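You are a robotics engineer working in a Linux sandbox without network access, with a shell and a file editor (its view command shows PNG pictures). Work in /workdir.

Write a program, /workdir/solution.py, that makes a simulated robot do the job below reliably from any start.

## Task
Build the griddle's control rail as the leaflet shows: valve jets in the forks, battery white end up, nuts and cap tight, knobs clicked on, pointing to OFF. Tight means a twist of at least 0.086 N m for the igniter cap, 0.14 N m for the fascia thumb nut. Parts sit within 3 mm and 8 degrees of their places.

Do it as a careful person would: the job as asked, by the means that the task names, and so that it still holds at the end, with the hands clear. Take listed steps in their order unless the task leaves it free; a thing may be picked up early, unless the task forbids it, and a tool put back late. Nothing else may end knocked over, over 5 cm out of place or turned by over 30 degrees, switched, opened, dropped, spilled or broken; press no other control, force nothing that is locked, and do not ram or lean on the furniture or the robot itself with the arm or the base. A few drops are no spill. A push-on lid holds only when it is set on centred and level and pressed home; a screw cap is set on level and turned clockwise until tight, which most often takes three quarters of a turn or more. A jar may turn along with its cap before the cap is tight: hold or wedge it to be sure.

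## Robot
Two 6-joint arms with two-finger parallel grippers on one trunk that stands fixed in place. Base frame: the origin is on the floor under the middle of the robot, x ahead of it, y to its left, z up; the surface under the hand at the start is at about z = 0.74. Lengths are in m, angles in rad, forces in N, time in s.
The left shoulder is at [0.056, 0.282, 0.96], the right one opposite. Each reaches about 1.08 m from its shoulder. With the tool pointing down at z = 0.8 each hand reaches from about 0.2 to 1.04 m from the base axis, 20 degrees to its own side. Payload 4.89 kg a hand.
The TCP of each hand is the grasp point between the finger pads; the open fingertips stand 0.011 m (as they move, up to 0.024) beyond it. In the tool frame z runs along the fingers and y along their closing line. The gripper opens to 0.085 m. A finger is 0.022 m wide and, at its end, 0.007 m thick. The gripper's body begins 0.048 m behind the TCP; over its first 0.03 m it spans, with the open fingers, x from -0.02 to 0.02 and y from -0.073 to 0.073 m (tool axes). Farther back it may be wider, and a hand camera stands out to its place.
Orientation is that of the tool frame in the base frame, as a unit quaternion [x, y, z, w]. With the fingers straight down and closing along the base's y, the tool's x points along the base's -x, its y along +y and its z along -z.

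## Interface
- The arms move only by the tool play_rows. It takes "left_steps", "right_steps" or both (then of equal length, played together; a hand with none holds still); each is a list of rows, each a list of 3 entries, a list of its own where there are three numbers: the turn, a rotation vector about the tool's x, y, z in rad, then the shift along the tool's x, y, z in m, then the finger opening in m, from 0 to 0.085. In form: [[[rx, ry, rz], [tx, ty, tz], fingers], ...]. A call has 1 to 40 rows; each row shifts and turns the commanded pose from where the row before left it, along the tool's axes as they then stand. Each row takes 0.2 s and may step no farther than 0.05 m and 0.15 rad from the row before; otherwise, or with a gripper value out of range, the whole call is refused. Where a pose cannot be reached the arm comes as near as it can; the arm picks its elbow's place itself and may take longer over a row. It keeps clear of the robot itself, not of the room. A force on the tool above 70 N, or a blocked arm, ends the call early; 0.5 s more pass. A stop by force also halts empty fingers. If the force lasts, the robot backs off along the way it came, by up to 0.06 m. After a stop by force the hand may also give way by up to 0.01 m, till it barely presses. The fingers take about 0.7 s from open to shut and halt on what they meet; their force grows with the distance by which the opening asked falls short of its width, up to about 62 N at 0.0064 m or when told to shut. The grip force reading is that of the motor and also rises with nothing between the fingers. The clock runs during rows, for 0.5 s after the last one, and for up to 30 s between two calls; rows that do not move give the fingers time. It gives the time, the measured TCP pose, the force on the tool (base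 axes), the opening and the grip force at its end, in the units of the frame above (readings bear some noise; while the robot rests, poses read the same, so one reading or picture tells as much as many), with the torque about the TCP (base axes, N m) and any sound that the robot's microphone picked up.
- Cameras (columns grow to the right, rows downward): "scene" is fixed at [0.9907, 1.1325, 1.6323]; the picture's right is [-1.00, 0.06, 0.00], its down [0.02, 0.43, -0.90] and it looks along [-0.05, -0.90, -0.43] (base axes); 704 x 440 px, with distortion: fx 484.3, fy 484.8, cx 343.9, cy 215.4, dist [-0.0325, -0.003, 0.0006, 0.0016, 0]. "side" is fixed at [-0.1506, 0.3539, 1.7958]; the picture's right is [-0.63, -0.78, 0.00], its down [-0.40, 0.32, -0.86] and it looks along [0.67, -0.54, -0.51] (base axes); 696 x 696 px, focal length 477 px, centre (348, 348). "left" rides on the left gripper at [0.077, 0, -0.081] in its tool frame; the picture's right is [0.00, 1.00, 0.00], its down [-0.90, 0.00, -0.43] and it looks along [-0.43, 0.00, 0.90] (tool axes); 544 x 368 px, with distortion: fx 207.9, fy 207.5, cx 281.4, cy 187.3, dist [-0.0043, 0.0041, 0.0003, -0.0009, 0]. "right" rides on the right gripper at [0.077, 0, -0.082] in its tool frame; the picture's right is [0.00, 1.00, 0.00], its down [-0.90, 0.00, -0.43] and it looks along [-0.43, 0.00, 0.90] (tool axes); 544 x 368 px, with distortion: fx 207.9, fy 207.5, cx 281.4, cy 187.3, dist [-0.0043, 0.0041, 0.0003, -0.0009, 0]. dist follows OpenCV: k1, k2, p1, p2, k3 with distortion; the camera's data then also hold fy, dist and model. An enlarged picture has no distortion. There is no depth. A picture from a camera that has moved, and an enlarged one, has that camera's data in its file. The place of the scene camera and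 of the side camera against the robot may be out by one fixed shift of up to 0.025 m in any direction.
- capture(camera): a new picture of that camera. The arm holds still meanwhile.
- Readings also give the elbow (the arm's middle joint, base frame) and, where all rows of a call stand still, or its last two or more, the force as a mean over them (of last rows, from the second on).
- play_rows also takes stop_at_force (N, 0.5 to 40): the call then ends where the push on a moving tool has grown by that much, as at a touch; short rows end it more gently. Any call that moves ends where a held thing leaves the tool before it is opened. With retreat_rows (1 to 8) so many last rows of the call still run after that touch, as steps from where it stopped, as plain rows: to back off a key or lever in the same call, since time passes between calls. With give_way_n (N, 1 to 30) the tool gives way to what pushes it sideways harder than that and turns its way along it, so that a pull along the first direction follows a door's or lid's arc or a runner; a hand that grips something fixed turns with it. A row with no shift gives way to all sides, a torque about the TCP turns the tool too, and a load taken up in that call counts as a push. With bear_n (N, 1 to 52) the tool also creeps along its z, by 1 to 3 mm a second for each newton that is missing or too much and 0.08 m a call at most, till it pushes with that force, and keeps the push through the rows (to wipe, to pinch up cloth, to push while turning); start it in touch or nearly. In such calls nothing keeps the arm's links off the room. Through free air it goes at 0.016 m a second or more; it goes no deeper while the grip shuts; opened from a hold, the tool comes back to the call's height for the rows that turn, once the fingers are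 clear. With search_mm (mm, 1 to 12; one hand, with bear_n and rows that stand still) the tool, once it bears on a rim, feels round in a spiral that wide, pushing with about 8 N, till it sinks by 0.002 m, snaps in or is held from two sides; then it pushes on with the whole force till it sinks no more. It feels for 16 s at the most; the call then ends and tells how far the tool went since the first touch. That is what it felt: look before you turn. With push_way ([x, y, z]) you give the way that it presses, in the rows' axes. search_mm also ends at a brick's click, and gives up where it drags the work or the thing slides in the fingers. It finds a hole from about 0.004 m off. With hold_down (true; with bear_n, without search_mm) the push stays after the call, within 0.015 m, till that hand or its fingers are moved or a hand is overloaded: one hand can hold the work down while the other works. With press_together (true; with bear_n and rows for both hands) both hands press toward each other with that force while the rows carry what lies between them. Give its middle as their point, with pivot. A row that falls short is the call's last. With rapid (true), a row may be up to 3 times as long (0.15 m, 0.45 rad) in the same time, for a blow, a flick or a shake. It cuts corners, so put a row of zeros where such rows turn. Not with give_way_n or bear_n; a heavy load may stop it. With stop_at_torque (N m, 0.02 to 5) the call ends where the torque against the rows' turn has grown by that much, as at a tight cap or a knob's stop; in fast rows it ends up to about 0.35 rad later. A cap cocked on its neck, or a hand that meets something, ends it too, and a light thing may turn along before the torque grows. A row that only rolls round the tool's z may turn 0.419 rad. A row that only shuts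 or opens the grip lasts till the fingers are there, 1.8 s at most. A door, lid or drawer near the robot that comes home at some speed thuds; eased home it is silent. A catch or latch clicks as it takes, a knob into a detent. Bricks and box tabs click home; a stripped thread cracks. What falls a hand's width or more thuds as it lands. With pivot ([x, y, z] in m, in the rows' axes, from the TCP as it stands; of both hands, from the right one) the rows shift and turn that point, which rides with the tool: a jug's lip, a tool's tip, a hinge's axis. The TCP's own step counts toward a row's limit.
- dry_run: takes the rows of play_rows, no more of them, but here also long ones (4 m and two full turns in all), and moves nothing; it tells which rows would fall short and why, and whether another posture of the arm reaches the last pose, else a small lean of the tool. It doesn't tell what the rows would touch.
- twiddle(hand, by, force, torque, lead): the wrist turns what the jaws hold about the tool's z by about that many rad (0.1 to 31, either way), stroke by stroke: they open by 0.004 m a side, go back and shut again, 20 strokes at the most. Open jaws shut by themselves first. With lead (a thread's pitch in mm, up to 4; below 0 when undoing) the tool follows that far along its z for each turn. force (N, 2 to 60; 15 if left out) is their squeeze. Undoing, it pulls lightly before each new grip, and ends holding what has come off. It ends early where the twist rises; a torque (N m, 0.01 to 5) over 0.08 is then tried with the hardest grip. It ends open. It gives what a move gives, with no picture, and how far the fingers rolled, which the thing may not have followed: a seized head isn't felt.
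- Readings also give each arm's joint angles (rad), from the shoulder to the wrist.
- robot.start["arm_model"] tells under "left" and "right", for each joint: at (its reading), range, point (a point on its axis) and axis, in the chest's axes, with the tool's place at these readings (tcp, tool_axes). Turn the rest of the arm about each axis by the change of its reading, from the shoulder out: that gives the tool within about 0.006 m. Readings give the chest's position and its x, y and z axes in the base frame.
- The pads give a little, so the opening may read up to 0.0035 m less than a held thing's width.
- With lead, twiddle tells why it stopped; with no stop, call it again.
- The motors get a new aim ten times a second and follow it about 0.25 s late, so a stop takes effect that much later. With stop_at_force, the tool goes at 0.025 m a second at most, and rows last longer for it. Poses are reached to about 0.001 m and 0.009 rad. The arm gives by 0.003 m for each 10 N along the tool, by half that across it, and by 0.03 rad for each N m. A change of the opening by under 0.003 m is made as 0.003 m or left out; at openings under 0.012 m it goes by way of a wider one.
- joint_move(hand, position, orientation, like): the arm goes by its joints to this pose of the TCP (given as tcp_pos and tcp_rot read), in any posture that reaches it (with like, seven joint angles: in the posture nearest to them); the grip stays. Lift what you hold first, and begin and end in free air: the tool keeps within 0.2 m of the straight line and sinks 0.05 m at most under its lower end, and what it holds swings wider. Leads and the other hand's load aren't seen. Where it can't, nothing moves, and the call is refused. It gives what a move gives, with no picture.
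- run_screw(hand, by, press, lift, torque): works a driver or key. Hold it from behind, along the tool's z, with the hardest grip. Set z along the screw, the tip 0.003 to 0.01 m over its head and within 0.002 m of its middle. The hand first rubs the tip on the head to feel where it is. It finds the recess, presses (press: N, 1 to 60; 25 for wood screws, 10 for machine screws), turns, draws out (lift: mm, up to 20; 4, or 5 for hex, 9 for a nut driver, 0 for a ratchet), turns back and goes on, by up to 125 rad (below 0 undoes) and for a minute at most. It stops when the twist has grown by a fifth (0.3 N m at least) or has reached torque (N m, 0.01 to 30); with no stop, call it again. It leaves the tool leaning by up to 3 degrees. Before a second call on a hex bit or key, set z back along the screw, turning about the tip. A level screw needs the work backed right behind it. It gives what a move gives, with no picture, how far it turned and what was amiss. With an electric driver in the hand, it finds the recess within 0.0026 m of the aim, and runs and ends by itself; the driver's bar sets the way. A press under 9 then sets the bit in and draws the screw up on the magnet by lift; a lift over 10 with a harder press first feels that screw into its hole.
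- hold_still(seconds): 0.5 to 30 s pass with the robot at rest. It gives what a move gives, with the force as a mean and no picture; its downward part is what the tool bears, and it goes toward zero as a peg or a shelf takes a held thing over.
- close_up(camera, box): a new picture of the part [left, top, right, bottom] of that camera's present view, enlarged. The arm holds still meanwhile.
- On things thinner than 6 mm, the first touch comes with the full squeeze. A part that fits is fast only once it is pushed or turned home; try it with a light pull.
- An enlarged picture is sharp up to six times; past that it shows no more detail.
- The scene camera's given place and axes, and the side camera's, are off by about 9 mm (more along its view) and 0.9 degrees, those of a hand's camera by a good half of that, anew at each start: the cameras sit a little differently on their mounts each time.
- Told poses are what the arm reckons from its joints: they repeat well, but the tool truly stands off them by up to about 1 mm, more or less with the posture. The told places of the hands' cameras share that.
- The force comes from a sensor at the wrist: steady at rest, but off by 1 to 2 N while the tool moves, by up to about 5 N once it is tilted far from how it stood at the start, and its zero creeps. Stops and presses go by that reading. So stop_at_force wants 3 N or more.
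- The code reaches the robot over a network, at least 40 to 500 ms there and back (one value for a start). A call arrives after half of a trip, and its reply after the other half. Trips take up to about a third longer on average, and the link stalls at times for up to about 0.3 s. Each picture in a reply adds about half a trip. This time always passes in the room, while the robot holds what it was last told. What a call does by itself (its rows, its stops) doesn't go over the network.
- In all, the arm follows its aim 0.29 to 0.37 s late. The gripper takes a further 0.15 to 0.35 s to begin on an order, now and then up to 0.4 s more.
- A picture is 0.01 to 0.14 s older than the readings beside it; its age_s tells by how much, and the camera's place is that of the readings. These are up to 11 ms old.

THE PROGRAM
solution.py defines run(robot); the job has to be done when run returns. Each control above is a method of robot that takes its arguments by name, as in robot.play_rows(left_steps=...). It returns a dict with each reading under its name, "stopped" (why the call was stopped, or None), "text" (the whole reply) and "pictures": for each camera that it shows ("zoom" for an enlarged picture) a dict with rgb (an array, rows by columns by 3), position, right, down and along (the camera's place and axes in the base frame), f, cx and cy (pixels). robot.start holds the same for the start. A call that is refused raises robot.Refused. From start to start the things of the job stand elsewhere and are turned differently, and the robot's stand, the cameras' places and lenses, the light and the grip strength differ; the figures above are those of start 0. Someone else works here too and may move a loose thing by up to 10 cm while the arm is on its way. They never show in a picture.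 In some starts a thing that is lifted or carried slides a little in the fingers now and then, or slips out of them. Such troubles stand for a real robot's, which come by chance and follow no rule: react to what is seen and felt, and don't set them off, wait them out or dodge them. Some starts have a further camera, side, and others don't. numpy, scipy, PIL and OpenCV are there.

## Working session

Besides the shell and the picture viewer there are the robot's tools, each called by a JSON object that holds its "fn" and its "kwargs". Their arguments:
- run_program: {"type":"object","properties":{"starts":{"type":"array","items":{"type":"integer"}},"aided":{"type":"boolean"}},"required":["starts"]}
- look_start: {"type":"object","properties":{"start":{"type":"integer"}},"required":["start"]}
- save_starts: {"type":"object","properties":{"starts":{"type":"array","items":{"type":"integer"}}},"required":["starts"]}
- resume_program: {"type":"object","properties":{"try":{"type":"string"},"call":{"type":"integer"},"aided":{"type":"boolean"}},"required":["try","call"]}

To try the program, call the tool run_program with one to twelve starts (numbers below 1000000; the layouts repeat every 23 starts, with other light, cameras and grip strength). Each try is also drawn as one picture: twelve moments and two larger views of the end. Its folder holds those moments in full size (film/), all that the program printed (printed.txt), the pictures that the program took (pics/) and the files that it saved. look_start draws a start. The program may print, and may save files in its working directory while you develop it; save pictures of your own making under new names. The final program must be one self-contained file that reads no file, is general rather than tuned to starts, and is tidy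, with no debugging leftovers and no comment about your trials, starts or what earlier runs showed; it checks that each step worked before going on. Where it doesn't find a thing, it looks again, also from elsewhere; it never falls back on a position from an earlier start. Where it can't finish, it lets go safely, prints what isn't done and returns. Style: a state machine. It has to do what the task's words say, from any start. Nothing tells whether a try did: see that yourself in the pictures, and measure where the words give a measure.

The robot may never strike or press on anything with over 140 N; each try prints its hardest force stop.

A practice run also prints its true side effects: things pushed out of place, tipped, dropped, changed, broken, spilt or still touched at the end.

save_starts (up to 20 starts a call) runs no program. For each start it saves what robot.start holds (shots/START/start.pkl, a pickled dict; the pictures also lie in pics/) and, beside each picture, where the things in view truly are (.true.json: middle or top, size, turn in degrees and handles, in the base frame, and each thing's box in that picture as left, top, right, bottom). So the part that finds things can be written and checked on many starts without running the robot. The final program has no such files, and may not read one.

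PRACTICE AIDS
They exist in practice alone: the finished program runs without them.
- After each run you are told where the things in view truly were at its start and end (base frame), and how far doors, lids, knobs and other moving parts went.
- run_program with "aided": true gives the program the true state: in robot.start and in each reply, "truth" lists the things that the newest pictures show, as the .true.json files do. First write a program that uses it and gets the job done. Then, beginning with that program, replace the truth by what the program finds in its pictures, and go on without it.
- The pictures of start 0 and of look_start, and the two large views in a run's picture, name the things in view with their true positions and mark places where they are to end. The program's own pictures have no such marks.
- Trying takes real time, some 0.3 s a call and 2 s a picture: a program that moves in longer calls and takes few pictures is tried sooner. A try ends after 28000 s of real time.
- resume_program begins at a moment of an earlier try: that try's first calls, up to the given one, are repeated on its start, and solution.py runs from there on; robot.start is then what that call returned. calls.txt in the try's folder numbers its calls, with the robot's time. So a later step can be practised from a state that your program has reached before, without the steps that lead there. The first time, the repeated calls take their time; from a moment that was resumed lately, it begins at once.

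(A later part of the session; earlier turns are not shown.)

```bash
cd /workdir/dev; cat src/65_crew.py src/70_plan.py
```

```text
# --------------------------------------------------------------------------
# Both arms together: moving about and looking round
# --------------------------------------------------------------------------

TABLE_LEVEL = 0.74
HIGH_LEVEL = TABLE_LEVEL + 0.24
SURVEY_BOX = (0.2, 0.0, 0.83, 0.63)
SURVEY_STATIONS = (0.44, 0.18, -0.12, -0.37, -0.62)
SURVEY_SHIFTS = ((0, 0), (0.03, 0.11), (-0.05, -0.09))
# Distance, heading, slant and lean of the views from which a camera is measured against the rail.
GAUGING_VIEWS = ((0.26, 0, 0.1, 0), (0.16, 0, 0.5, 0), (0.16, 1.5, 0.5, 0), (0.16, -1.5, 0.5, 0),
                 (0.16, -2.4, 0.5, 0), (0.17, -0.9, 0.9, 0.5), (0.17, 0, 1.0, 0.6))


class Crew:
    """The two arms. One works while the other waits out of its way."""

    def __init__(self, robot):
        self.arms = [Arm(robot, hand) for hand in HANDS]
        self.bench = None
        self.surveys = 0

    def other(self, arm):
        return self.arms[arm is self.arms[0]]

    def nearer(self, point):
        return self.arms[int(point[1] < 0)]

    def park(self, arm):
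        place = pose(TOOL_DOWN, (0.48, 0.6 * arm.side, 1.05))
        if gap(arm.tool, place) > 0.01:
            arm.go_over(place, HIGH_LEVEL)

    def travel(self, arm, target, alone=True):
        """Moves to the target at the lowest level at which the way is clear."""
        if alone:
            self.park(self.other(arm))
        room = Room(self.bench)
        for level in np.arange(min(arm.aim[2, 3], target[2, 3]), HIGH_LEVEL + 0.1, 0.02):
            start = arm.raised(arm.aim, level)
            rows = arm.sweep(start, arm.raised(target, level))
            if all(room.passes(arm, blend(a, b, share), 0.014 if a is not start and b is not rows[-1] else 0.006)
                   for share in (0.5, 0.25, 0.75) for a, b in zip([start] + rows, rows)):
                return arm.go_over(target, level)
        raise Setback("there is no clear way for the " + arm.hand + " hand")

    def play_both(self, paths, **options):
        """Runs both hands through their poses together."""
        left, right = (arm.rows(path) for arm, path in zip(self.arms, paths))
        reply = self.arms[0].robot.play_rows(**left, **right, **options)
        for arm in self.arms:
            arm.resync(reply)
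        if reply["stopped"]:
            raise Setback("the hands were stopped: " + reply["stopped"])

    def survey(self):
        """Pictures of the whole bench from above, each time from somewhat different places."""
        dx, dy = SURVEY_SHIFTS[self.surveys % len(SURVEY_SHIFTS)]
        self.surveys += 1
        views = []
        for y in SURVEY_STATIONS:
            arm = self.arms[int(y < 0)]
            tool = arm.camera.tool_for(np.array([0.8 + dx, y + dy, TABLE_LEVEL]), 0.39, -arm.side * np.pi / 2, 0)
            tool[:3, 3] = arm.kinematics.drawn_in(tool[:3, 3], tool[:3, 2])[0]
            arm.opening = WIDE_OPEN
            self.park(self.other(arm))
            arm.go_over(tool, HIGH_LEVEL)
            views.append(arm.look(box=np.round(np.tile(arm.camera.size, 2) * SURVEY_BOX).astype(int).tolist()))
        return views

    def gauge(self, arm, board, rail, survey):
        """Measures a hand's camera against its end of the rail. Returns where that hand finds the board and that end."""
        end, views = (0, 0.16 * arm.side, 0), []
        point = carry(rail, end) + 0.048 * Z
        self.park(self.other(arm))
        for distance, heading, slant, lean in GAUGING_VIEWS:
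            tool = arm.raised(arm.camera.tool_for(point, distance, heading * arm.side, slant, lean), rail[2, 3] + 0.13)
            tool[:3, 3] = arm.kinematics.drawn_in(tool[:3, 3], tool[:3, 2])[0]
            if arm.kinematics.reaches(tool):
                arm.go_over(tool, rail[2, 3] + 0.13)
                views.append(arm.look(ball(point, 0.054)))
        board, rail = measure_camera(board, rail, views + [view for view in survey if view.camera is arm.camera])
        supports = [edge_support(RAIL, rail, [view]) for view in views]
        trace("gauge", arm.hand, rail[:3, 3], board[:3, 3], np.round(supports, 2), arm.camera.correction[:3, 3])  #dev
        if np.mean(supports) < 0.55 or min(supports) < 0.42:
            raise Setback("the rail was not seen clearly")
        return board, carry(rail, end)

    def find_bench(self, views):
        """Finds the board and the rail in a survey, and measures both cameras."""
        board = find_board(views, TABLE_LEVEL)
        for arm in self.arms:
            arm.camera.correction = np.eye(4)
            balance(arm.camera, views, board)
        board, rail = calibrate(board, board, views, (16, 12, 9, 6, 4, 3))
        trace("rough", edge_support(RAIL, rail, views))  #dev
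        if edge_support(RAIL, rail, views) < 0.4:
            board, rail = calibrate(board, find_bar(views, board), views, (16, 12, 9, 6, 4, 3))
        (board, right), (other, left) = (self.gauge(arm, board, rail, views) for arm in reversed(self.arms))
        if abs(left[2] - right[2]) > 4 * MM:
            raise Setback("the hands do not agree on the rail's height")
        rail = pose(turn(Z, angle_about(Z, Y, left - right)), (left + right) / 2)
        self.bench = Bench(flattened(blend(board, other, 0.5), rail[2, 3]), rail, views)

    def viewpoints(self, arm, point):
        """Poses from which a hand's camera has a clear view of a point, the handiest first."""
        room, to_rail = Room(self.bench), inverse(self.bench.rail)
        for lean, (heading, slant) in itertools.product((0, 0.3, 0.6), (
                (0, 0.35), (-1.3, 0.6), (1.3, 0.6), (0, 0), (-0.6, 0.6), (0.6, 0.6), (-2.3, 0.5), (2.3, 0.5))):
            tool = arm.camera.tool_for(point, 0.21, heading * arm.side, slant + 0.7 * lean, lean)
            tool = shifted(tool, max(0.0, self.bench.level + 0.115 - tool[2, 3]) * Z)
            if room.passes(arm, tool, 0.016) and not RAIL.hides(
                    carry(to_rail, point[None]), carry(to_rail @ tool, arm.camera.mount[:3, 3]))[0]:
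                yield tool

    def close_views(self, point, radius, count=2, arm=None):
        """Close views of a place from directions well apart, as they are taken."""
        arm, sights = arm or self.nearer(point), []
        arm.opening = WIDE_OPEN
        for tool in self.viewpoints(arm, point):
            sight = point - carry(tool, arm.camera.mount[:3, 3])
            if all(angle_between(sight, other) > 0.45 for other in sights):
                sights.append(sight)
                self.travel(arm, tool)
                yield arm.look(ball(point, radius))
                if len(sights) == count:
                    return

    def inspect(self, seed, least_score, arm=None):
        """Looks closely at a seed, and adds the parts that turn out to be there."""
        bench = self.bench
        charts = [Chart(view, bench, bench.bodies()) for view in self.close_views(seed.point, 0.058, arm=arm)]
        kinds, point = seed.kinds, seed.point
        while charts:
            part = identify(list(filter(bench.missing, kinds)), point, charts, bench, bench.bodies(), least_score)
            trace("inspect", point, [k.name for k in kinds], describe(part))  #dev
            if part is None:
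                return
            bench.loose.append(part)
            for chart in charts:
                chart.explain(bench.bodies())
            more = [other for other in charts[0].seeds()
                    if other.promise > 0.5 and np.linalg.norm(other.point - seed.point) < 0.035]
            if not more:
                return
            kinds, point = more[0].kinds, more[0].point

    def take_stock(self, views, thorough):
        """Drops the parts that are no longer where they were, and looks for all that are missing."""
        bench = self.bench
        charts = [Chart(view, bench, bench.bodies(without=bench.loose)) for view in views]
        bench.loose = [part for part in bench.loose if still_there(part, charts, bench)]
        if bench.missing(KINDS["fascia"]):
            bench.loose += filter(None, [find_fascia(views, bench, (0.006,) + (0.05, 0.09) * thorough, bench.bodies())])
        tried, last = [], self.arms[1].tool[:3, 3]
        while True:
            for chart in charts:
                chart.explain(bench.bodies())
            seeds = [seed for chart in charts for seed in chart.seeds()
                     if seed.promise > (0.1 if thorough else 0.22) and any(map(bench.missing, seed.kinds))
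                     and all(np.linalg.norm(seed.point - point) > 0.012 for point in tried)]
            if not seeds:
                return
            seed = max(seeds, key=lambda seed: (
                (seed.promise + (seed.promise > 0.45)) * (1 if bench.missing(seed.kinds[0]) else 0.3)
                + 0.3 * (self.nearer(seed.point) is self.nearer(last)) - np.linalg.norm(seed.point - last) / 2))
            last = seed.point
            tried.append(last)
            self.inspect(seed, FAIR_SCORE if thorough else GOOD_SCORE)

# --------------------------------------------------------------------------
# Planning how a part gets from where it lies to its place
# --------------------------------------------------------------------------

MARGINS = (4 * MM, 2.5 * MM, 1.2 * MM)
STEEPEST = np.radians(62)
HOVER, EASY_REACH = 22 * MM, 0.89


@dataclass
class Move:
    """One pick and one put: to the part's place, or to a spot from which that is easier."""
    arm: Arm
    part: Part
    grip: Grip
    target: np.ndarray
    margin: float
    final: bool


def lean_of(tool):
    return angle_between(tool[:3, 2], -Z)


def strain(arm, tool):
    """How awkward a pose is: leaning, the wrist rolled far, the camera turned away from the robot."""
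    return lean_of(tool) + 0.1 * abs(arm.kinematics.roll(tool)) + 0.1 * tool[0, 0]


class Planner:
    """Plans the next move of one part. With another part given, it only gets out of that one's way."""

    def __init__(self, crew, part, in_way_of=None, ignored=()):
        self.crew, self.part, self.kind, self.in_way_of = crew, part, part.kind, in_way_of
        self.room = Room(crew.bench, without=[part, *ignored])
        self.seats = crew.bench.open_seats(part.kind)

    @functools.cache
    def put(self, arm, seat, grip):
        """The easiest of a seat's equal poses at which the arm can put the part with that grip, or None."""
        targets = [self.seats[seat] @ pose(turn(Z, angle)) for angle in spins(self.kind)]
        targets = [target for target in targets if arm.kinematics.reaches(
            target @ grip.tool, shifted(target @ grip.tool, (self.kind.entry + HOVER) * Z))]
        for target in sorted(targets, key=lambda target: strain(arm, target @ grip.tool)):
            if self.room.admits(arm, shifted(target @ grip.tool, self.kind.drop * Z), grip.width, MARGINS[-1]):
                return target
        return None

    def placers(self):
        """The arms that can put the part in a seat."""
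        return [arm for arm in self.crew.arms if any(self.put(arm, seat, grip) is not None
                for seat in range(len(self.seats)) for grip in fitting_grips(self.kind))]

    def remoteness(self, point):
        return min((np.linalg.norm((point - arm.kinematics.base)[:2]) for arm in self.placers), default=0)

    def direct(self, frame, margin):
        """The move from that pose straight to a seat, or None."""
        side = frame[1, 3]
        takes = {arm: sorted((grip for grip in fitting_grips(self.kind) if lean_of(frame @ grip.tool) < STEEPEST
                              and arm.kinematics.reaches(frame @ grip.tool)),
                             key=lambda grip: strain(arm, frame @ grip.tool) - 100 * grip.bearing)
                 for arm in self.placers}
        admitted = functools.cache(lambda arm, grip: self.room.admits(arm, frame @ grip.tool, grip.width, margin))
        for seat in sorted(range(len(self.seats)), key=lambda seat: -abs(self.seats[seat][1, 3] - side)):
            for arm in sorted(takes, key=lambda arm: -arm.side * (side + self.seats[seat][1, 3])):
                for grip in takes[arm]:
                    if self.put(arm, seat, grip) is not None and admitted(arm, grip):
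                        return Move(arm, self.part, grip, self.put(arm, seat, grip), margin, True)
        return None

    def rest(self, grip, tilt):
        """The pose in which the held part is set down at a tilt, before any turn about the vertical."""
        across = grip.tool[:3, 1]
        side = np.cross(across, Z)
        side *= -1 if side @ grip.tool[:3, 2] > 0 else 1
        up = np.sin(tilt) * side + np.cos(tilt) * Z
        rest = pose(np.array([np.cross(across, up), across, up]) if tilt else None)
        return shifted(rest, -self.kind.shape.lowest(rest) * Z)

    def firm_grips(self, arm, frame, margin, tilt):
        """Grips that the arm can take at that pose, with the rest that each leads to; the best first, one of a sort."""
        grips, tools = all_grips(self.kind)
        ways = tools[:, :3, 2]
        now = np.arccos(np.clip(-ways @ frame[2, :3], -1, 1))
        then = np.arccos(np.clip(np.hypot(ways[:, 0], ways[:, 1]) * np.sin(tilt) - ways[:, 2] * np.cos(tilt), -1, 1))
        askew = np.abs(tools[:, :3, 1] @ frame[2, :3])
        usable = (np.maximum(now, then) < STEEPEST) & (askew < 0.5)
        costs = (np.maximum(now, then) + 0.2 * (now + then) + (askew > 0.3)
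                 - 60 * np.minimum([grip.bearing for grip in grips], 0.012))
        sorts = set()
        for index in np.flatnonzero(usable)[np.argsort(costs[usable], kind="stable")]:
            grip = grips[index]
            sort = tuple(np.round(grip.tool[:3, ::2], 1).ravel())
            if sort not in sorts and self.room.admits(arm, frame @ grip.tool, grip.width, margin):
                rest = self.rest(grip, tilt)
                lacking = 2 * MM - gripper_shape(grip.width).lowest(rest @ grip.tool)
                if lacking < (3 * MM if self.kind.name == "nut" else 0):
                    sorts.add(sort)
                    yield grip, shifted(rest, max(lacking, 0) * Z)

    def set_downs(self, arm, grip, rest):
        """Poses on free spots at which the held part can be set down, a few to a spot and turned well apart."""
        held = self.part.frame @ grip.tool
        rest = shifted(rest, -carry(rest, self.kind.shape.centre) * [1, 1, 0])
        for spot in self.spots:
            frames = {yaw: pose(turn(Z, yaw), spot) @ rest for yaw in np.arange(0, 6.28, np.pi / 6)}
            costs = {yaw: strain(arm, frame @ grip.tool) + 0.1 * np.linalg.norm(turn_between(held, frame @ grip.tool))
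                     for yaw, frame in frames.items() if arm.kinematics.reaches(frame @ grip.tool)}
            taken = []
            for yaw in sorted(costs, key=costs.get):
                if (all(abs(wrap(yaw - other)) > 1.4 for other in taken) and self.room.holds(self.kind.shape, frames[yaw])
                        and self.room.admits(arm, frames[yaw] @ grip.tool, grip.width, MARGINS[0])):
                    taken.append(yaw)
                    yield frames[yaw]

    def spots(self):
        """Free spots, well apart; first the roomy ones on the way to a seat, in easy reach and far from the table's edge."""
        spots, free = self.room.spots()
        radius = self.kind.shape.radius
        usable = (free > 0.4 * radius + 0.012) & (self.in_way_of.distances(spots) > 0.1 if self.in_way_of else True)
        spots, cramped = spots[usable], np.maximum(radius + 0.012 - free[usable], 0)
        costs = (np.linalg.norm(spots - self.part.centre, axis=1)
                 + np.min([np.linalg.norm(spots - seat[:3, 3], axis=1) for seat in self.seats], axis=0)
                 + 25 * cramped + 0.1 * ~self.crew.bench.on_board(spots, -0.035)
                 + [self.remoteness(spot) > EASY_REACH for spot in spots])
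        chosen = []
        for spot in spots[np.argsort(costs)]:
            if all(np.linalg.norm(spot - other) > 0.024 for other in chosen):
                chosen.append(spot)
        return chosen

    def staged(self, margin, tilt, wanted, tries):
        """The move to a spot at which the part, let go at that tilt, comes to rest in a way that is wanted."""
        for arm in sorted(self.crew.arms, key=lambda arm: -arm.side * self.part.centre[1]):
            for grip, rest in itertools.islice(self.firm_grips(arm, self.part.frame, margin, tilt), 4):
                for target in itertools.islice(self.set_downs(arm, grip, rest), tries):
                    if wanted(righted(self.kind.shape, target)):
                        return Move(arm, self.part, grip, target, margin, False)
        return None

    def can_stand_up(self, frame):
        """Whether the part, if it lay at that pose, could be stood up in one move."""
        return any(next(self.firm_grips(arm, frame, MARGINS[0], tilt), None)
                   for tilt in self.kind.standing for arm in self.crew.arms)

    def rescued(self, margin):
        """The move that takes the part, just as it lies, to a spot with more room round it."""
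        shape, frame = self.part.body
        takes = ((arm, grip) for grip in makeshift_grips(self.part) for arm in self.crew.arms
                 if self.room.admits(arm, frame @ grip.tool, grip.width, margin))
        for arm, grip in itertools.islice(takes, 4):
            lowest = min(shape.lowest(frame), gripper_shape(grip.width).lowest(frame @ grip.tool) - 2 * MM)
            for target in itertools.islice(self.set_downs(arm, grip, shifted(frame, -lowest * Z)), 100):
                if gap(target, frame) > 0.04 and self.room.off_things(shape, target, 0.045) >= 0.045:
                    return Move(arm, self.part, grip, target, margin, False)
        return None

    def options(self):
        """Moves, or None where there is no such move, from the best sort to the worst."""
        part = self.part
        if not self.in_way_of:
            yield from (self.direct(part.frame, margin) for margin in MARGINS)
        if self.kind.name == "fascia":
            yield plan_haul(self)
            return
        ways = list(itertools.product(MARGINS, self.kind.standing))
        yield from (self.staged(*way, lambda frame: self.direct(frame, MARGINS[0]), 18) for way in ways)
        if part.tilt > 0.1 or self.in_way_of:
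            yield from (self.staged(*way, lambda frame: True, 1) for way in ways)
        if part.tilt > 1.2:
            yield from (self.staged(margin, self.kind.lying, self.can_stand_up, 16) for margin in MARGINS)
        yield from (self.rescued(margin) for margin in MARGINS)

    def next_move(self):
        return next(filter(None, self.options()), None)


def plan_step(crew, kind):
    """The next move for any loose part of a kind; where all are hemmed in, one that takes a neighbour away."""
    bench = crew.bench
    parts = sorted((part for part in bench.loose if part.kind is kind), key=lambda part: (part.tilt > 0.1, -part.score))
    for part in parts:
        if move := Planner(crew, part).next_move():
            return move
    for part in parts:
        distances = {other: part.distances(other.centre[None])[0] for other in bench.loose
                     if other is not part and other.kind.name != "fascia"}
        near = sorted((other for other in distances if distances[other] < (0.2 if kind.name == "fascia" else 0.08)),
                      key=distances.get)
        for count, other in enumerate(near, 1):
            if Planner(crew, part, ignored=near[:count]).next_move():
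                if move := Planner(crew, other, in_way_of=part).next_move():
                    return move
    bench.shunned.clear()
    bench.loose = [other for other in bench.loose if all(part.distances(other.centre[None])[0] > 0.04 for part in parts)]
    raise Setback(f"there is no way to take a {kind.name}" if parts else f"no loose {kind.name} is known")
```

```bash
cd /workdir/dev; cat src/75_handle.py src/77_haul.py
```

```text
# --------------------------------------------------------------------------
# Picking parts up and setting them down
# --------------------------------------------------------------------------

def refind(part, views, bench):
    """Corrects a loose part's pose by new views. Where they do not show it about as it lay, it is forgotten."""
    shape, frame = part.body
    others = bench.bodies(without=[part])
    freedom = slack(1e-4 if abs(frame[2, 2]) > 0.9999 else 0.03, 0.2, 0.005, 0.0006)
    reaches = (9, 6) * (shape is FASCIA) + (4, 3, 2, 1.3, 0.8, 0.6)
    found = Part(part.kind, respun(shape, fit(shape, frame, views, freedom, reaches, np.eye(3), others), views, others))
    found.score = verdict(found, [Chart(view, bench, others) for view in views], bench, others)
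    trace("refound", describe(found), 1000 * (found.centre - part.centre))  #dev
    snap("refound", views[0], [found.body])  #dev
    if found.score < FAIR_SCORE:
        bench.loose.remove(part)
        raise Setback(f"the {part.kind.name} is not where it was")
    if not part.kind.period:
        found.frame[:3, :3] = swing(frame[:3, 2], found.frame[:3, 2]) @ frame[:3, :3]
    part.frame = found.frame


def close_on(arm, part, grip, margin):
    """Comes down on a part from just above it and shuts the fingers."""
    tool = part.frame @ grip.tool
    arm.go(backed(tool, STANDOFF - 0.005))
    if arm.touch(tool, 5, step=0.005):
        arm.go(backed(tool, STANDOFF))
        raise Setback(f"the fingers met something on the way to the {part.kind.name}")
    arm.follow([tool])
    arm.set_fingers(0)
    trace("shut", grip.width, arm.width)  #dev
    if not grip.width - 4.5 * MM < arm.width < grip.width + 2 * MM:
        arm.set_fingers(opening_for(max(grip.width, arm.width), margin))
        arm.go(backed(tool, STANDOFF))
        raise Setback(f"the fingers did not close well on the {part.kind.name}")


def pick_up(crew, move):
    """Looks at the part once more from just above it, takes it and lifts it. The grip is shunned unless all that works."""
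    arm, part, grip, bench = move.arm, move.part, move.grip, crew.bench
    bench.shunned.append(part.frame @ grip.tool)
    arm.opening = opening_for(grip.width, move.margin)
    crew.travel(arm, backed(part.frame @ grip.tool, STANDOFF))
    refind(part, [arm.look(part.kind.shape.surround(part.frame, 0.02))], bench)
    bench.loose.remove(part)
    close_on(arm, part, grip, move.margin)
    tool = bench.shunned.pop()
    arm.held = Part(part.kind, inverse(grip.tool))
    if arm.touch(shifted(arm.aim, 0.03 * Z), 11, step=0.005):
        bench.shunned.append(tool)
        raise Setback(f"the {part.kind.name} is stuck")


def measure_hold(arm, view):
    """Finds how the held part really sits between the fingers, in which it may have slid and turned."""
    held, tool = arm.held, view.tool
    keep("hold", view=view, kind=held.kind.name, frame=held.frame)  #dev
    shape, centre = held.kind.shape, carry(tool, held.centre)
    spin = 0.01 if held.kind.name in ("valve", "fascia") else 0.1

    def trial(pitch, slide, give):
        guess = pose(turn(tool[:3, 1], pitch), centre + slide) @ pose(None, -centre) @ tool @ held.frame
        frame = fit(shape, guess, [view], np.array([0.01, give, spin, 0.003, 0.0006, 0.003]), axes=tool[:3, :3])
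        return Part(held.kind, frame, edge_support(shape, frame, [view]))

    slides = [-depth * MM * Z for depth in (0, 3, 6, 9, 12)] + [aside * MM * tool[:3, 0] for aside in (-5, -2.5, 2.5)]
    pitches = np.array([0, 1, -1, 2, -2]) * 0.006 / shape.radius
    straight = max((trial(0, slide, 0.006) for slide in slides), key=lambda part: part.score)
    askew = max((trial(pitch, slide, 0.06) for pitch in pitches for slide in slides), key=lambda part: part.score)
    best = askew if askew.score > straight.score + 0.06 else straight
    if best.score < 0.4:
        raise Setback(f"the {held.kind.name} is not seen between the fingers")
    best.frame = respun(*best.body, [view])
    offset = likeliest_offset(best.centre - centre, unit(best.centre - view.eye), 40e-6 / shape.radius)
    for p in (best,): trace("hold", round(straight.score, 2), round(askew.score, 2), round(edge_support(*best.body, [view]), 2), tw(pose(None, held.centre), pose(tool[:3, :3].T @ p.frame[:3, :3] @ held.frame[:3, :3].T, carry(inverse(tool), p.centre))), (1000 * offset @ tool[:3, :3]).round(2) if p is best else "")  #dev
    arm.held = Part(held.kind, inverse(tool) @ shifted(best.frame, centre + offset - best.centre))


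def likeliest_offset(seen, sight, range_doubt):
    """One picture tells little along its line of sight. A small offset is taken as it is, a large one as a slide down."""
    across = np.linalg.norm(np.cross(seen, sight))
    expected = np.diag(np.array([0.7 * MM, 0.7 * MM, max(0.7 * MM, 2 * (across - MM))]) ** 2)
    return expected @ np.linalg.solve(expected + range_doubt ** 2 * np.outer(sight, sight), seen)


def check_hold(arm):
    measure_hold(arm, arm.look(arm.held.kind.shape.surround(arm.tool @ arm.held.frame, 0.015)))


def let_go(arm, margin):
    """Opens the fingers and draws them back."""
    arm.held = None
    arm.set_fingers(opening_for(arm.width + MM, margin))
    arm.go(backed(arm.aim, STANDOFF), step=0.025)


def put_down(crew, arm, target):
    """Sets the held part down at a free place. One that is left on its side may roll, so it is looked at anew."""
    crew.travel(arm, shifted(target @ inverse(arm.held.frame), 0.03 * Z))
    check_hold(arm)
    tool = aligned(arm, target, any_spin=True)
    arm.go(shifted(tool, 0.025 * Z))
    if arm.touch(shifted(tool, 0.005 * Z), 4, step=0.005):
        arm.go(shifted(tool, 0.03 * Z))
        raise Setback("the spot for setting a part down is not free")
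    arm.touch(shifted(tool, -0.005 * Z), 3, step=0.001)
    frame = shifted(tool @ arm.held.frame, (arm.tool - tool)[:3, 3] * [1, 1, 0])
    part = Part(arm.held.kind, righted(arm.held.kind.shape, frame))
    let_go(arm, MARGINS[0])
    if target[2, 2] > 0.999:
        crew.bench.loose.append(part)
    else:
        crew.inspect(Seed(part.centre, [part.kind], 1), FAIR_SCORE, arm)


def righted(shape, frame):
    """Where a part comes to rest: one that is let go leaning a little falls onto its foot."""
    corners = carry(frame, shape.corners)
    foot = corners[corners[:, 2].argmin()]
    return pose(swing(frame[:3, 2], Z), foot) @ pose(None, -foot) @ frame if frame[2, 2] > 0.7 else frame


def lift(arm):
    if arm.tool[2, 3] < HIGH_LEVEL - 0.06:
        arm.go(arm.raised(arm.aim, arm.aim[2, 3] + 0.05), step=0.01)


def leave(arm):
    """Lowers what the hand holds, if anything, until it rests on what is under it, and lets it go."""
    if arm.held:
        arm.touch(shifted(arm.aim, (TABLE_LEVEL - arm.aim[2, 3]) * Z), 4, step=0.004)
        let_go(arm, MARGINS[0])


def aligned(arm, target, any_spin=False):
    """The tool pose that has the held part at the target; a round part's own spin is left out."""
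    frame = arm.held.frame
    if any_spin or not arm.held.kind.period:
        now = arm.aim @ frame
        target = pose(swing(now[:3, 2], target[:3, 2]) @ now[:3, :3], target[:3, 3])
    return target @ inverse(frame)

# --------------------------------------------------------------------------
# Where one hand cannot reach the fascia's middle, both hands bring it nearer: their shut fingers
# lean forward and press on its ends
# --------------------------------------------------------------------------

HAUL_LIFT, HAUL_GAP, HAUL_GIVE, HAUL_PRESS = 6 * MM, 6 * MM, 12 * MM, 18
SHUT_FINGERS = block("black", (-11, 11), (-7.4, 7.4), (-6, fingertip(0) / MM)).corners


@dataclass
class Haul:
    """Each hand's pose in the fascia's frame, and the fascia's pose at the end."""
    part: Part
    holds: list
    target: np.ndarray


def at_end(hold, frame, bench):
    """A pose in the fascia's frame, shifted till the shut fingertips meet its end just off the ground.

    None if they would not reach well below its face.
    """
    end = np.sign(hold[1, 3])
    for _ in range(3):
        corners = carry(frame @ hold, SHUT_FINGERS)
        hold = shifted(hold, (1.2 * MM - np.min(corners[:, 2] - bench.ground(corners, 3 * MM))) * Z)
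        corners = carry(hold, SHUT_FINGERS) - FASCIA_UNDERSIDE * Z
        inner = corners[np.argsort(end * corners[:, 1])[:4]]
        cut = np.array([inner[inner[:, 2].argmin()]]
                       + [a + (b - a) * a[2] / (a[2] - b[2]) for a in inner for b in inner if a[2] < 0 < b[2]])
        middle = (cut[:, 0].min() + cut[:, 0].max()) / 2
        hold = shifted(hold, (0.05 * frame[2, 0] - middle, end * FASCIA_END - cut[-1, 1], 0))
    return hold if inner[:, 2].min() < -1.5 * MM else None


def end_holds(arm, frame, bench):
    """The poses, in the fascia's frame, at which a hand can press on the end on its side; the most upright first."""
    facing = np.sign(frame[1, 1])
    end = facing * arm.side
    attitudes = sorted(itertools.product(np.arange(0, 1, 0.12), (0.08, 0.33), np.arange(4)),
                       key=lambda angles: angles[0] + angles[1] + 0.1 * (angles[2] % 2))
    holds = (at_end(pose(turn(X, -end * outward) @ turn(Y, -facing * forward) @ turn(Z, azimuth * np.pi / 2) @ TOOL_DOWN,
                         (0, end * FASCIA_END, 0.02)), frame, bench) for forward, outward, azimuth in attitudes)
    return [hold for hold in holds if hold is not None]


def beside(tool, frame, distance):
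    """A hand's pose moved outward, along the fascia."""
    return shifted(tool, distance * frame[:3, 1] * np.sign((tool - frame)[:3, 3] @ frame[:3, 1]))


def haul_way(start, target):
    """Up, across and down. The fascia keeps whatever lean it has until it is let go."""
    yaw = angle_about(Z, start[:3, 1], target[:3, 1])
    end = pose(turn(Z, yaw) @ start[:3, :3], target[:3, 3])
    end = shifted(end, (target[2, 3] - FASCIA.lowest(end)) * Z)
    level = max(FASCIA.lowest(start), target[2, 3]) + HAUL_LIFT
    return [start] + [shifted(frame, (level - FASCIA.lowest(frame)) * Z) for frame in (start, end)] + [end]


def plan_haul(planner):
    """The shortest haul to where one hand can take the fascia; failing that, one that brings it nearer."""
    crew, room, start = planner.crew, planner.room, planner.part.frame
    bench = crew.bench

    def bears(arm, hold, frame, margin):
        return (room.takes_shut(arm, frame @ hold, margin)
                and arm.kinematics.reaches(beside(frame @ hold, frame, -HAUL_GIVE)))

    def comes(arm, hold, frame, margin):
        tool = beside(frame @ hold, frame, HAUL_GAP)
        return room.takes_shut(arm, tool, margin) and room.takes_shut(arm, shifted(tool, 0.05 * Z), margin)

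    holds = [[hold for hold in end_holds(arm, start, bench) if not bench.shuns(start @ hold)
              and bears(arm, hold, start, MARGINS[1]) and comes(arm, hold, start, MARGINS[1])] for arm in crew.arms]
    if start[2, 2] < 0.9 or not all(holds):
        return None
    rotation = bench.rail[:3, :3] @ turn(Z, np.pi * (start[1, 1] < 0))
    targets = [pose(rotation, place)
               for place in Grid(bench.board, (0.087, 0.145), (-0.3, 0.3), 0.01).points[:, ::2].reshape(-1, 3)]
    ready = (target for target in sorted(targets, key=lambda target: gap(target, start))
             if all(planner.direct(shifted(target, offset), MARGINS[0]) for offset in (0.004 * X, -0.004 * X)))
    nearer = sorted((target for target in targets
                     if planner.remoteness(target[:3, 3]) < planner.remoteness(start[:3, 3]) - 0.015),
                    key=lambda target: planner.remoteness(target[:3, 3]))
    for target in itertools.chain(ready, nearer):
        _, lifted, across, end = haul_way(start, target)
        frames = [end] + [blend(lifted, across, share) for share in np.linspace(1, 0, 6)]
        if all(room.off_things(FASCIA, frame, 6 * MM) >= 6 * MM for frame in [target] + frames[:-1]):
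            chosen = [next((hold for hold in choice if comes(arm, hold, end, MARGINS[0])
                            and all(bears(arm, hold, frame, MARGINS[0]) for frame in frames)), None)
                      for arm, choice in zip(crew.arms, holds)]
            if all(hold is not None for hold in chosen):
                return Haul(planner.part, chosen, target)
    return None


def flank(crew, haul):
    """Looks at the fascia's ends and sets a hand down beside each. Returns the holds as they now are."""
    part, bench, views = haul.part, crew.bench, []
    for arm, hold in zip(crew.arms, haul.holds):
        arm.opening = 0.0
        crew.travel(arm, shifted(beside(part.frame @ hold, part.frame, HAUL_GAP), 0.05 * Z), alone=not views)
        views.append(arm.look(ball(carry(part.frame, hold[:3, 3] * [0, 0.85, 0]), 0.09)))
    refind(part, views, bench)
    holds = [at_end(hold, part.frame, bench) for hold in haul.holds]
    if any(hold is None for hold in holds):
        raise Setback("the fingers would pass over the fascia's end")
    for arm, hold in zip(crew.arms, holds):
        tool = beside(part.frame @ hold, part.frame, HAUL_GAP)
        arm.go(shifted(tool, 0.04 * Z))
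        if arm.touch(shifted(tool, 0.002 * Z), 6, step=0.005):
            bench.shunned.append(part.frame @ hold)
            raise Setback("the fingers met something beside the fascia")
        arm.follow([tool])
    return holds


def carry_out(crew, haul):
    """Presses the fascia between both hands, carries it and draws the hands off."""
    part, bench, (left, right) = haul.part, crew.bench, crew.arms
    tools = [part.frame @ hold for hold in flank(crew, haul)]
    way = haul_way(part.frame, haul.target)
    frames = [way[0]] + [frame for start, end in zip(way, way[1:]) for frame in left.line(start, end, 0.005)]
    stretches = [[way[0]] * 7] + [frames[first:first + Arm.MOST_ROWS + 1]
                                  for first in range(0, len(frames) - 1, Arm.MOST_ROWS)]
    crew.play_both([arm.line(arm.aim, tool, 1) * 2 for arm, tool in zip(crew.arms, tools)])
    bench.loose.remove(part)
    for since, *ahead in stretches:
        crew.play_both([[frame @ inverse(since) @ arm.aim for frame in ahead] for arm in crew.arms],
                       bear_n=HAUL_PRESS, press_together=True)
        trace("span", 1000 * (gap(left.tool, right.tool) - gap(*tools)))  #dev
        if gap(left.tool, right.tool) < gap(*tools) - HAUL_GIVE:
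            bench.shunned += tools
            raise Setback("the fascia slipped from between the hands")
    crew.play_both([[beside(arm.aim, way[-1], share * 0.012) for share in (0.3, 0.6, 1, 1)] for arm in crew.arms])
    crew.play_both([[shifted(arm.aim, share * 0.06 * Z) for share in (0.3, 0.6, 1)] for arm in crew.arms])
    part.frame = haul.target
    bench.loose.append(part)
```

```bash
cd /workdir/dev; cat src/80_assemble.py src/90_job.py
```

```text
# --------------------------------------------------------------------------
# Putting parts in their places
# --------------------------------------------------------------------------

SEATED, SLIDING_FORCE = 2 * MM, 10
# A thread's pitch in millimetres, the turns that it takes, and the twist that counts as tight.
THREADS = {"nut": (1.0, 6, 0.14), "cap": (2.0, 2, 0.086)}


def check_assembly(crew):
    """Looks at both ends of the rail and at its middle, to know how it stands before the fascia goes on."""
    bench, views = crew.bench, []
    for y in (0.12, -0.12):
        point = carry(bench.rail, (0, y, 0.06))
        views += crew.close_views(point, 0.085, count=1)
    track_assembly(bench, views, bench.rail[:3, 3], slack(1e-4, 0.02, 0.005, 0.001), (5, 3, 2, 1.3, 0.8, 0.6))


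def present(crew, move):
    """Holds the part beside and above its seat, measures both in one picture, and returns the seat."""
    arm, bench, kind, seat = move.arm, crew.bench, move.part.kind, move.target
    tool = seat @ inverse(arm.held.frame)
    aside = -0.09 * seat[:3, 0] if kind.name == "fascia" else -0.03 * tool[:3, 0]
    hover = shifted(tool, (kind.entry + HOVER) * Z + aside)
    hover[:3, 3] = arm.kinematics.drawn_in(hover[:3, 3], hover[:3, 2])[0]
    crew.travel(arm, hover)
    view = arm.look(kind.shape.surround(arm.tool @ arm.held.frame, 0.012), ball(seat[:3, 3] + 0.01 * Z, 0.04))
    measure_hold(arm, view)
    held, before = (kind.shape, view.tool @ arm.held.frame), bench.rail
    snap("present", view, bench.assembly() + [held])  #dev
    seat = track_assembly(bench, [view], seat[:3, 3], slack(1e-4, 0.0005, 0.003, 0.001), (4, 3, 2, 1.3, 0.8, 0.6),
                          [held]) @ seat
    move.target = bench.rail @ inverse(before) @ move.target
    if kind.name != "fascia":
        shape, frame = counterpart(bench, seat)
        others = [held] + [body for body in bench.assembly() if body[1] is not frame]
        lifted = [(shape, shifted(frame, (seat - move.target)[:3, 3]))]
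        motion = displacement(lifted, pose(None, seat[:3, 3]), [view], slack(1e-4, 1e-4, 0.001, 1e-5), (1.3, 0.8, 0.6), others)
        trace("counterpart", tw(seat, motion @ seat))  #dev
        seat = motion @ seat
    snap("present", view, bench.assembly() + [held])  #dev
    return seat


def counterpart(bench, seat):
    """The body that a part meets at its seat: a valve or the barrel, or else the rail."""
    below = [part for part in bench.fitted if part.kind.name in ("valve", "barrel")
             and np.linalg.norm((part.frame - seat)[:2, 3]) < 0.01]
    return below[0].body if below else (RAIL, bench.rail)


def height_over(arm, seat):
    return float(((arm.tool @ arm.held.frame)[:3, 3] - seat[:3, 3]) @ Z)


def lower(arm, seat, depth, force=4):
    """Brings the held part over its seat and down until it touches, or to that height above the seat."""
    tool = aligned(arm, seat)
    arm.go(shifted(tool, max(arm.aim[2, 3] - tool[2, 3], 0) * Z))
    arm.go(shifted(tool, (arm.held.kind.entry + 0.006) * Z))
    arm.follow([shifted(tool, (arm.held.kind.entry + 0.005) * Z)])
    return arm.touch(shifted(tool, depth * Z), force, step=0.002)


def is_down(arm, seat, height=SEATED):
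    """Whether the held part is as low as that over its seat. One that seems too high may only have slid in the fingers."""
    if height_over(arm, seat) > height:
        check_hold(arm)
    trace("height", hh(arm, seat))  #dev
    return height_over(arm, seat) < height


def press(arm, force):
    """Goes on down until the held part bears with that force."""
    for _ in range(3):
        arm.bear(force, rows=6)
        if arm.force[2] > 0.6 * force:
            return


def ease(arm):
    arm.bear(2, rows=6)


def sink(arm, seat, height):
    """Lets the held part slide down to that height over its seat, feeling for the way in where it has to."""
    lower(arm, seat, -3 * MM)
    trace("touch", hh(arm, seat))  #dev
    press(arm, SLIDING_FORCE)
    if is_down(arm, seat, height):
        return True
    arm.bear(SLIDING_FORCE, search_mm=4)
    press(arm, SLIDING_FORCE)
    return is_down(arm, seat, height)


def slide_home(arm, seat):
    down = sink(arm, seat, SEATED)
    ease(arm)
    return down


def drop_in(arm, seat):
    """Feeds the battery into the barrel as far as the fingers allow."""
    drop = arm.held.kind.drop
    if lower(arm, seat, drop) and not is_down(arm, seat, drop + 8 * MM):
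        arm.bear(5, search_mm=3)
        ease(arm)
    return is_down(arm, seat, drop + 8 * MM)


def recentre(arm, tool):
    """Takes the open fingers back to the thread's axis."""
    arm.follow(arm.sweep(arm.aim, tool))


def tighten(arm, upright, wanted):
    """Turns on with the hardest grip until the wrist feels the wanted twist. Returns the most that it felt."""
    opening, twists = arm.opening, []
    for _ in range(3):
        arm.set_fingers(0)
        unloaded = arm.moment[2]
        for _ in range(5):
            arm.play([arm.aim @ pose(turn(Z, angle)) for angle in (0.06, 0.12, 0.18)], loaded=True)
            twists.append(arm.moment[2] - unloaded)
            if len(twists) > 1 and min(twists[-2:]) > wanted:
                break
        arm.set_fingers(opening)
        recentre(arm, upright)
        trace("twists", np.round(twists, 2))  #dev
        if min(twists[-2:]) > wanted:
            break
    return sorted(twists)[-2]


def screw_home(arm, seat):
    """Sets a nut or the cap on its thread and turns it tight. One that binds early is undone again."""
    kind = arm.held.kind
    pitch, turns, tight = THREADS[kind.name]
    down = sink(arm, seat, (pitch * turns + 4) * MM)
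    ease(arm)
    if not down:
        return False
    lowest = shifted(aligned(arm, seat), (seat[2, 3] + fitting_grips(kind)[0].tool[2, 3] - aligned(arm, seat)[2, 3]) * Z)
    for _ in range(4):
        stopped = arm.twiddle(by=2 * np.pi * np.clip(turns + 1, 1.5, 3), force=15, torque=tight, lead=pitch)
        turns -= abs(arm.reply["fingers rolled"]) / (2 * np.pi)
        upright = shifted(lowest, max(pitch * turns, 1.5) * MM * Z)
        recentre(arm, upright)
        trace("twiddled", hh(arm, seat), turns)  #dev
        if stopped and turns < 0.6:
            break
    if turns < 0.6 and tighten(arm, upright, tight + 0.05) > tight:
        return True
    arm.twiddle(by=-2 * np.pi * min(THREADS[kind.name][1] - turns + 1, 4.9), force=30, lead=-pitch)
    arm.set_fingers(0)
    return False


def click_home(arm, seat):
    """Presses a knob onto its stem until it snaps on. Where nothing is heard, a light pull tells whether it did."""
    arm.heard = ""
    down = sink(arm, seat, 4 * MM)
    for force in (22, 34, 44, 52):
        if down and "snap" not in arm.heard:
            arm.bear(force, rows=6)
    trace("pressed", hh(arm, seat), arm.heard)  #dev
    ease(arm)
    return "snap" in arm.heard or down and arm.touch(shifted(arm.aim, 8 * MM * Z), 4, step=0.001)


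SEATINGS = {"barrel": slide_home, "valve": slide_home, "fascia": slide_home, "nut": screw_home, "battery": drop_in,
            "cap": screw_home, "knob": click_home}


def as_seen(part, views, bench):
    """A fitted part where the views show it."""
    shape, seat = part.body
    others = bench.bodies(without=[part])
    frame = respun(shape, fit(shape, seat, views, slack(0.02, 0.05, 0.002, 0.002), others=others), views, others)
    trace("after", round(edge_support(shape, frame, views, others), 2), tw(seat, frame))  #dev
    snap("after", views[0], [(shape, frame)] + others)  #dev
    return Part(part.kind, frame, edge_support(shape, frame, views, others))


def is_seated(part, seat):
    return (part.score > FAIR_SCORE and gap(part.frame, seat) < 2.5 * MM
            and np.linalg.norm(turn_between(seat, part.frame) * [1, 1, part.kind.period > 0]) < 0.075)


def turn_to_off(crew, move, knob):
    """Takes hold of a knob that has snapped on askew, and turns it until it points the right way."""
    arm, spin = move.arm, turn_between(knob.frame, move.target)[2]
    arm.opening = opening_for(move.grip.width, MARGINS[1])
    crew.travel(arm, backed(knob.frame @ move.grip.tool, STANDOFF))
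    close_on(arm, knob, move.grip, MARGINS[1])
    turned = arm.aim @ pose(turn(Z, -spin))
    arm.play(arm.line(arm.aim, turned) + [turned], loaded=True, stop_at_torque=0.2)
    let_go(arm, MARGINS[1])


# --------------------------------------------------------------------------
# The job
# --------------------------------------------------------------------------

MOST_SETBACKS, MOST_ATTEMPTS, MOST_MOVES = 7, 3, 8


class Job:
    """The state machine. Each state is a method that returns the next one; a setback leads to recover."""

    def __init__(self, robot):
        self.robot, self.crew = robot, Crew(robot)
        self.move = self.seat = None
        self.unchecked = None  # a part that has been let go in its place but not yet seen there
        self.setbacks = self.attempts = self.moves = 0  # since a part was last fitted

    def run(self):
        state = self.look_round
        while state is not None:
            trace("STATE", state.__name__)  #dev
            try:
                state = state()
            except (Setback, self.robot.Refused) as setback:
                print(f"{state.__name__}: {setback}")
                trace("SETBACK", setback)  #dev
                self.setbacks += 1
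                state = self.recover if self.setbacks <= MOST_SETBACKS else self.give_up

    def undone(self):
        bench = self.crew.bench
        return [kind for kind in KINDS.values() if bench is None or bench.open_seats(kind)]

    def look_round(self):
        crew, views = self.crew, self.crew.survey()
        if crew.bench is None:
            crew.find_bench(views)
        else:
            find_assembly(crew.bench, views)
        crew.take_stock(views, thorough=self.setbacks > 1)
        for p in crew.bench.loose: trace("HAVE", describe(p))  #dev
        truth_of(self.robot, "")  #dev
        return self.examine if self.unchecked else self.choose

    def choose(self):
        if not self.undone():
            return self.finish
        self.moves, self.attempts = self.moves + 1, 0
        if self.moves > MOST_MOVES + self.setbacks:
            self.moves = 0
            raise Setback("moving parts about leads nowhere")
        self.move = plan_step(self.crew, self.undone()[0])
        trace("MOVE", describe(self.move.part), isinstance(self.move, Move) and (self.move.arm.hand, self.move.final, self.move.margin), self.move.target[:3, 3])  #dev
        return self.haul if isinstance(self.move, Haul) else self.pick

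    def haul(self):
        carry_out(self.crew, self.move)
        return self.choose

    def pick(self):
        move = self.move
        if move.part.kind.name == "fascia":
            before = self.crew.bench.rail
            check_assembly(self.crew)
            move.target = self.crew.bench.rail @ inverse(before) @ move.target
        pick_up(self.crew, move)
        return self.line_up if move.final else self.set_down

    def set_down(self):
        put_down(self.crew, self.move.arm, self.move.target)
        return self.choose

    def line_up(self):
        self.seat = present(self.crew, self.move)
        return self.fasten

    def fasten(self):
        arm, kind = self.move.arm, self.move.part.kind
        if SEATINGS[kind.name](arm, self.seat):
            return self.release
        self.attempts += 1
        if self.attempts == MOST_ATTEMPTS:
            raise Setback(f"the {kind.name} does not go into its place")
        arm.go(shifted(aligned(arm, self.seat), (kind.entry + HOVER) * Z), step=0.006)
        return self.line_up

    def release(self):
        let_go(self.move.arm, MARGINS[1])
        self.unchecked = Part(self.move.part.kind, self.move.target)
        self.crew.bench.fitted.append(self.unchecked)
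        return self.verify

    def verify(self):
        """Looks at the part from where the hand stands."""
        part = self.unchecked
        view = self.move.arm.look(part.kind.shape.surround(part.frame, 0.02))
        truth_of(self.robot, self.move.part.kind.name, "rail")  #dev
        return self.tick_off if is_seated(as_seen(part, [view], self.crew.bench), part.frame) else self.examine

    def examine(self):
        """In doubt, looks at the part from two sides, and at the rail too."""
        bench, part = self.crew.bench, self.unchecked
        views = list(self.crew.close_views(part.centre, 0.08, arm=self.move.arm))
        track_assembly(bench, views, part.centre, slack(1e-4, 0.02, 0.005, 0.001), (6, 4, 3, 2, 1.3, 0.8, 0.6))
        seen, self.move.target = as_seen(part, views, bench), part.frame
        if is_seated(seen, part.frame):
            return self.tick_off
        self.attempts += 1
        spun = part.frame @ pose(turn(Z, turn_between(part.frame, seen.frame)[2]))
        if part.kind.name == "knob" and is_seated(seen, spun) and self.attempts <= MOST_ATTEMPTS:
            turn_to_off(self.crew, self.move, seen)
            return self.verify
        self.unchecked = None
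        bench.fitted.remove(part)
        if seen.score > GOOD_SCORE:
            bench.loose.append(seen)
        raise Setback(f"the {part.kind.name} is not seen in its place")

    def tick_off(self):
        trace("DONE", self.move.part.kind.name)  #dev
        save_state(self.crew, f"state{len(self.crew.bench.fitted)}.pk")  #dev
        self.unchecked = None
        self.setbacks = self.moves = 0
        return self.choose

    def recover(self):
        """Lifts the hands, puts back what they still hold, and looks round anew."""
        self.free_hands()
        return self.look_round

    def free_hands(self):
        reply = self.robot.hold_still(seconds=0.5)
        for arm in self.crew.arms:
            arm.resync(reply)
            if arm.held:
                held, arm.held = arm.held, None
                arm.set_fingers(0)
                arm.held = held if arm.width > EMPTY_WIDTH else None
            if arm.held:
                home = self.move.part.frame @ self.move.grip.tool
                if np.linalg.norm((arm.tool - home)[:2, 3]) > 0.015:
                    lift(arm)
                    self.crew.travel(arm, shifted(home, 0.05 * Z))
                leave(arm)
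            lift(arm)

    def finish(self):
        for arm in self.crew.arms:
            self.crew.park(arm)
        print("The control rail is built.")

    def give_up(self):
        arms = self.crew.arms
        for step in (self.free_hands, *(functools.partial(action, arm) for action in (leave, self.crew.park) for arm in arms)):
            try:
                step()
            except (Setback, self.robot.Refused) as setback:
                print(f"give_up: {setback}")
        print("Not done: " + ", ".join(kind.name for kind in self.undone()))


def run(robot):
    robot = Logged(robot)  #dev
    Job(robot).run()
```

```bash
cd /workdir/dev; cat ed.py build.sh _n.py; sed -n 1,200p exp/devlog.py
```

```text
def sub(f,a,b,n=1):
    f='/workdir/dev/src/'+f
    s=open(f).read(); assert s.count(a)>=1,(f,a); assert n==0 or s.count(a)==n,(f,a,s.count(a)); open(f,'w').write(s.replace(a,b))
def between(f,a,b):
    s=open('/workdir/dev/src/'+f).read(); i=s.index(a); j=s.index(b,i) if b else len(s); return s[i:j]
def rep(f,a,b,new): sub(f,between(f,a,b),new)
#!/bin/bash
# build.sh [extra.py ...] : concatenates the sources into solution.py. With extras: dev build (devlog + extras); without: lines marked #dev are stripped
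cd /workdir
if [ $# -gt 0 ]; then cat dev/src/*.py dev/exp/devlog.py "$@" > solution.py; else cat dev/src/*.py | grep -v '#dev$' > solution.py; fi
python3 -m py_compile solution.py && wc -l solution.py
exec(open('_m.py').read().split("if __name__=='__main__'")[0])
for n in map(int,sys.argv[1:]):
    crew=synth(n); bench=crew.bench; out=f'{n}:'; t0=time.time(); worst=0
    for k in KINDS.values():
        for step in range(16):
            if not bench.open_seats(k) or not any(p.kind is k for p in bench.loose): break
            t=time.time()
            try: m=plan_step(crew,k)
            except Setback as e:
                out+=f' FAIL({k.name} {[describe(p) for p in bench.loose if p.kind is k]})'; bench.loose=[p for p in bench.loose if p.kind is not k]; bench.fitted+=[Part(k,s) for s in bench.open_seats(k)]; break
            finally: worst=max(worst,time.time()-t)
            if isinstance(m,Haul): out+=' HAUL'; m.part.frame=m.target; continue
            l=np.degrees([lean_of(m.part.frame@m.grip.tool),lean_of(m.target@m.grip.tool)]).round().astype(int)
            out+=f" {m.part.kind.name[:3]}{m.arm.hand[0].upper()}{'' if m.final else '>'}{f'({l[0]},{l[1]})' if l.any() else ''}{'' if m.margin==MARGINS[0] else '!'}"
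            m.part.frame=m.target
            if m.final: bench.loose.remove(m.part); bench.fitted.append(m.part)
    print(out,f'| {time.time()-t0:.0f}s worst {worst:.0f}s',flush=True)

# ---- dev only ----
import pickle, re, time as _time, os as _os
np.set_printoptions(precision=4, suppress=True, linewidth=200)
_log=open('log.txt','w',buffering=1); _n=[0]
def trace(*a): print(f'[{_n[0]}]',*[round(float(x),4) if isinstance(x,(float,np.floating)) else x for x in a],file=_log)
def tw(a,b): return np.r_[np.degrees(turn_between(a,b)),1000*(b[:3,3]-a[:3,3])].round(2)
def describe(p):
    if p is None: return 'none'
    return f"{p.kind.name} {np.round(carry(p.frame,(p.kind.shape.corners.min(0)+p.kind.shape.corners.max(0))/2)*1000,1)} yaw {np.degrees(np.arctan2(p.frame[1,0],p.frame[0,0])):.1f} tilt {np.degrees(p.tilt):.1f} s {p.score:.2f}"
class Logged:
    def __init__(s,r): s.r=r; s.start=r.start; s.Refused=r.Refused; s.truth=r.start.get('truth'); pickle.dump({**r.start,'pictures':{h:{**r.start['pictures'][h],'rgb':np.zeros(r.start['pictures'][h]['rgb'].shape[:2]+(0,))} for h in HANDS if h in r.start.get('pictures',{})}},open('start.pk','wb'))
    def __getattr__(s,name):
        f=getattr(s.r,name)
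        def g(**k):
            _n[0]+=1; r=f(**k)
            if 'truth' in r: s.truth=r['truth']
            h=k.get('hand') or k.get('camera') or ('left' if 'left_steps' in k else 'right')
            o={a:b for a,b in k.items() if not a.endswith('_steps') and a not in('hand','camera','push_way')}
            if name in('close_up','capture'): trace('   *',name,h,f"t={r.get('time')}"); return r
            loud=name!='play_rows' or o or r['stopped']
            txt=' | '.join(l for l in r['text'].splitlines() if l and not l.startswith(('left_','right_','time','chest','truth','left joints allow','right joints allow')))
            trace('   >' if loud else '   .',name if name!='play_rows' else len(k.get(h+'_steps',[])),h[0],o or '',np.round(np.array(r[h+'_tcp_pos'])*1000,1),'F',np.round(r[h+'_ft_force'],1),'M',np.round(r[h+'_moment'],2),'w',r[h+'_opening'],re.sub(r'head pan, tilt: \[[^]]*\]|; the commanded pose[^|]*','',txt)[:500])
            return r
        return g
def save_state(crew,name='state.pk',**more):
    b=crew.bench
    pickle.dump(dict(board=b.board,rail=b.rail,span=b.table_span,loose=[(p.kind.name,p.frame) for p in b.loose],fitted=[(p.kind.name,p.frame) for p in b.fitted],
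        cams=[(a.camera.mount,a.camera.correction,a.camera.gains,a.camera.focal,a.camera.middle,a.camera.size) for a in crew.arms],kin=[a.kinematics.__dict__ for a in crew.arms],call=_n[0],**more),open(name,'wb'))
    trace('SAVED',name)
def load_state(robot,path):
    s=pickle.load(open(path,'rb')); crew=Crew.__new__(Crew); crew.arms=[]; crew.surveys=1
    rep=robot.hold_still(seconds=0.5)
    for h,c,k in zip(HANDS,s['cams'],s['kin']):
        a=Arm.__new__(Arm); a.robot,a.hand,a.reply=robot,h,rep; a.kinematics=Kinematics.__new__(Kinematics); a.kinematics.__dict__=k
        a.aim,a.doubt,a.opening,a.side,a.held=a.tool,1.0,min(a.width,WIDE_OPEN),(1 if h=='left' else -1),None; a.heard=''
        a.camera=Camera.__new__(Camera); a.camera.mount,a.camera.correction,a.camera.gains,a.camera.focal,a.camera.middle,a.camera.size=c; crew.arms.append(a)
    b=crew.bench=Bench.__new__(Bench); b.board,b.rail,b.table_span=s.get('board',s['rail']),s['rail'],s['span']
    b.shunned=[]; b.loose=[Part(KINDS[n],f) for n,f in s['loose']]; b.fitted=[Part(KINDS[n],f) for n,f in s['fitted']]
    _n[0]=s['call']+1
    return crew,s
def snap(name,view,items):
    im=view.rgb.copy()
    for k,(shape,frame) in enumerate(items):
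        e=Edges.of(shape,frame,view,items[:k]+items[k+1:]).seek(0.7*MM)
        for p,s in zip(e.pixels,e.support()): cv2.circle(im,tuple(np.round(p*16).astype(int)),14,(0,255,0) if s>0.5 else (255,0,255),-1,cv2.LINE_AA,4)
    cv2.imwrite(f'{name}_{_n[0]}.jpg',im[...,::-1])
def truth_of(robot,*names):
    trace('truth',[(t['name'],t['centre'],t.get('yaw'),t.get('tilt'),t.get('foot_top_z')) for t in robot.truth or [] if any(n in t['name'] for n in names)])
def hh(arm,seat): return round(1000*height_over(arm,seat),2), (1000*((arm.tool@arm.held.frame)[:2,3]-seat[:2,3])).round(2), np.degrees(turn_between(seat,arm.tool@arm.held.frame)).round(2)

def keep(name,view,**k):
    c=view.camera
    pickle.dump(dict(png=cv2.imencode('.png',view.rgb)[1],told=view.told,focal=view.focal,middle=view.middle,opening=view.opening,cam=(c.mount,c.correction,c.gains,c.focal,c.middle,c.size),**k),open(f'{name}_{_n[0]}.pk','wb'))
```

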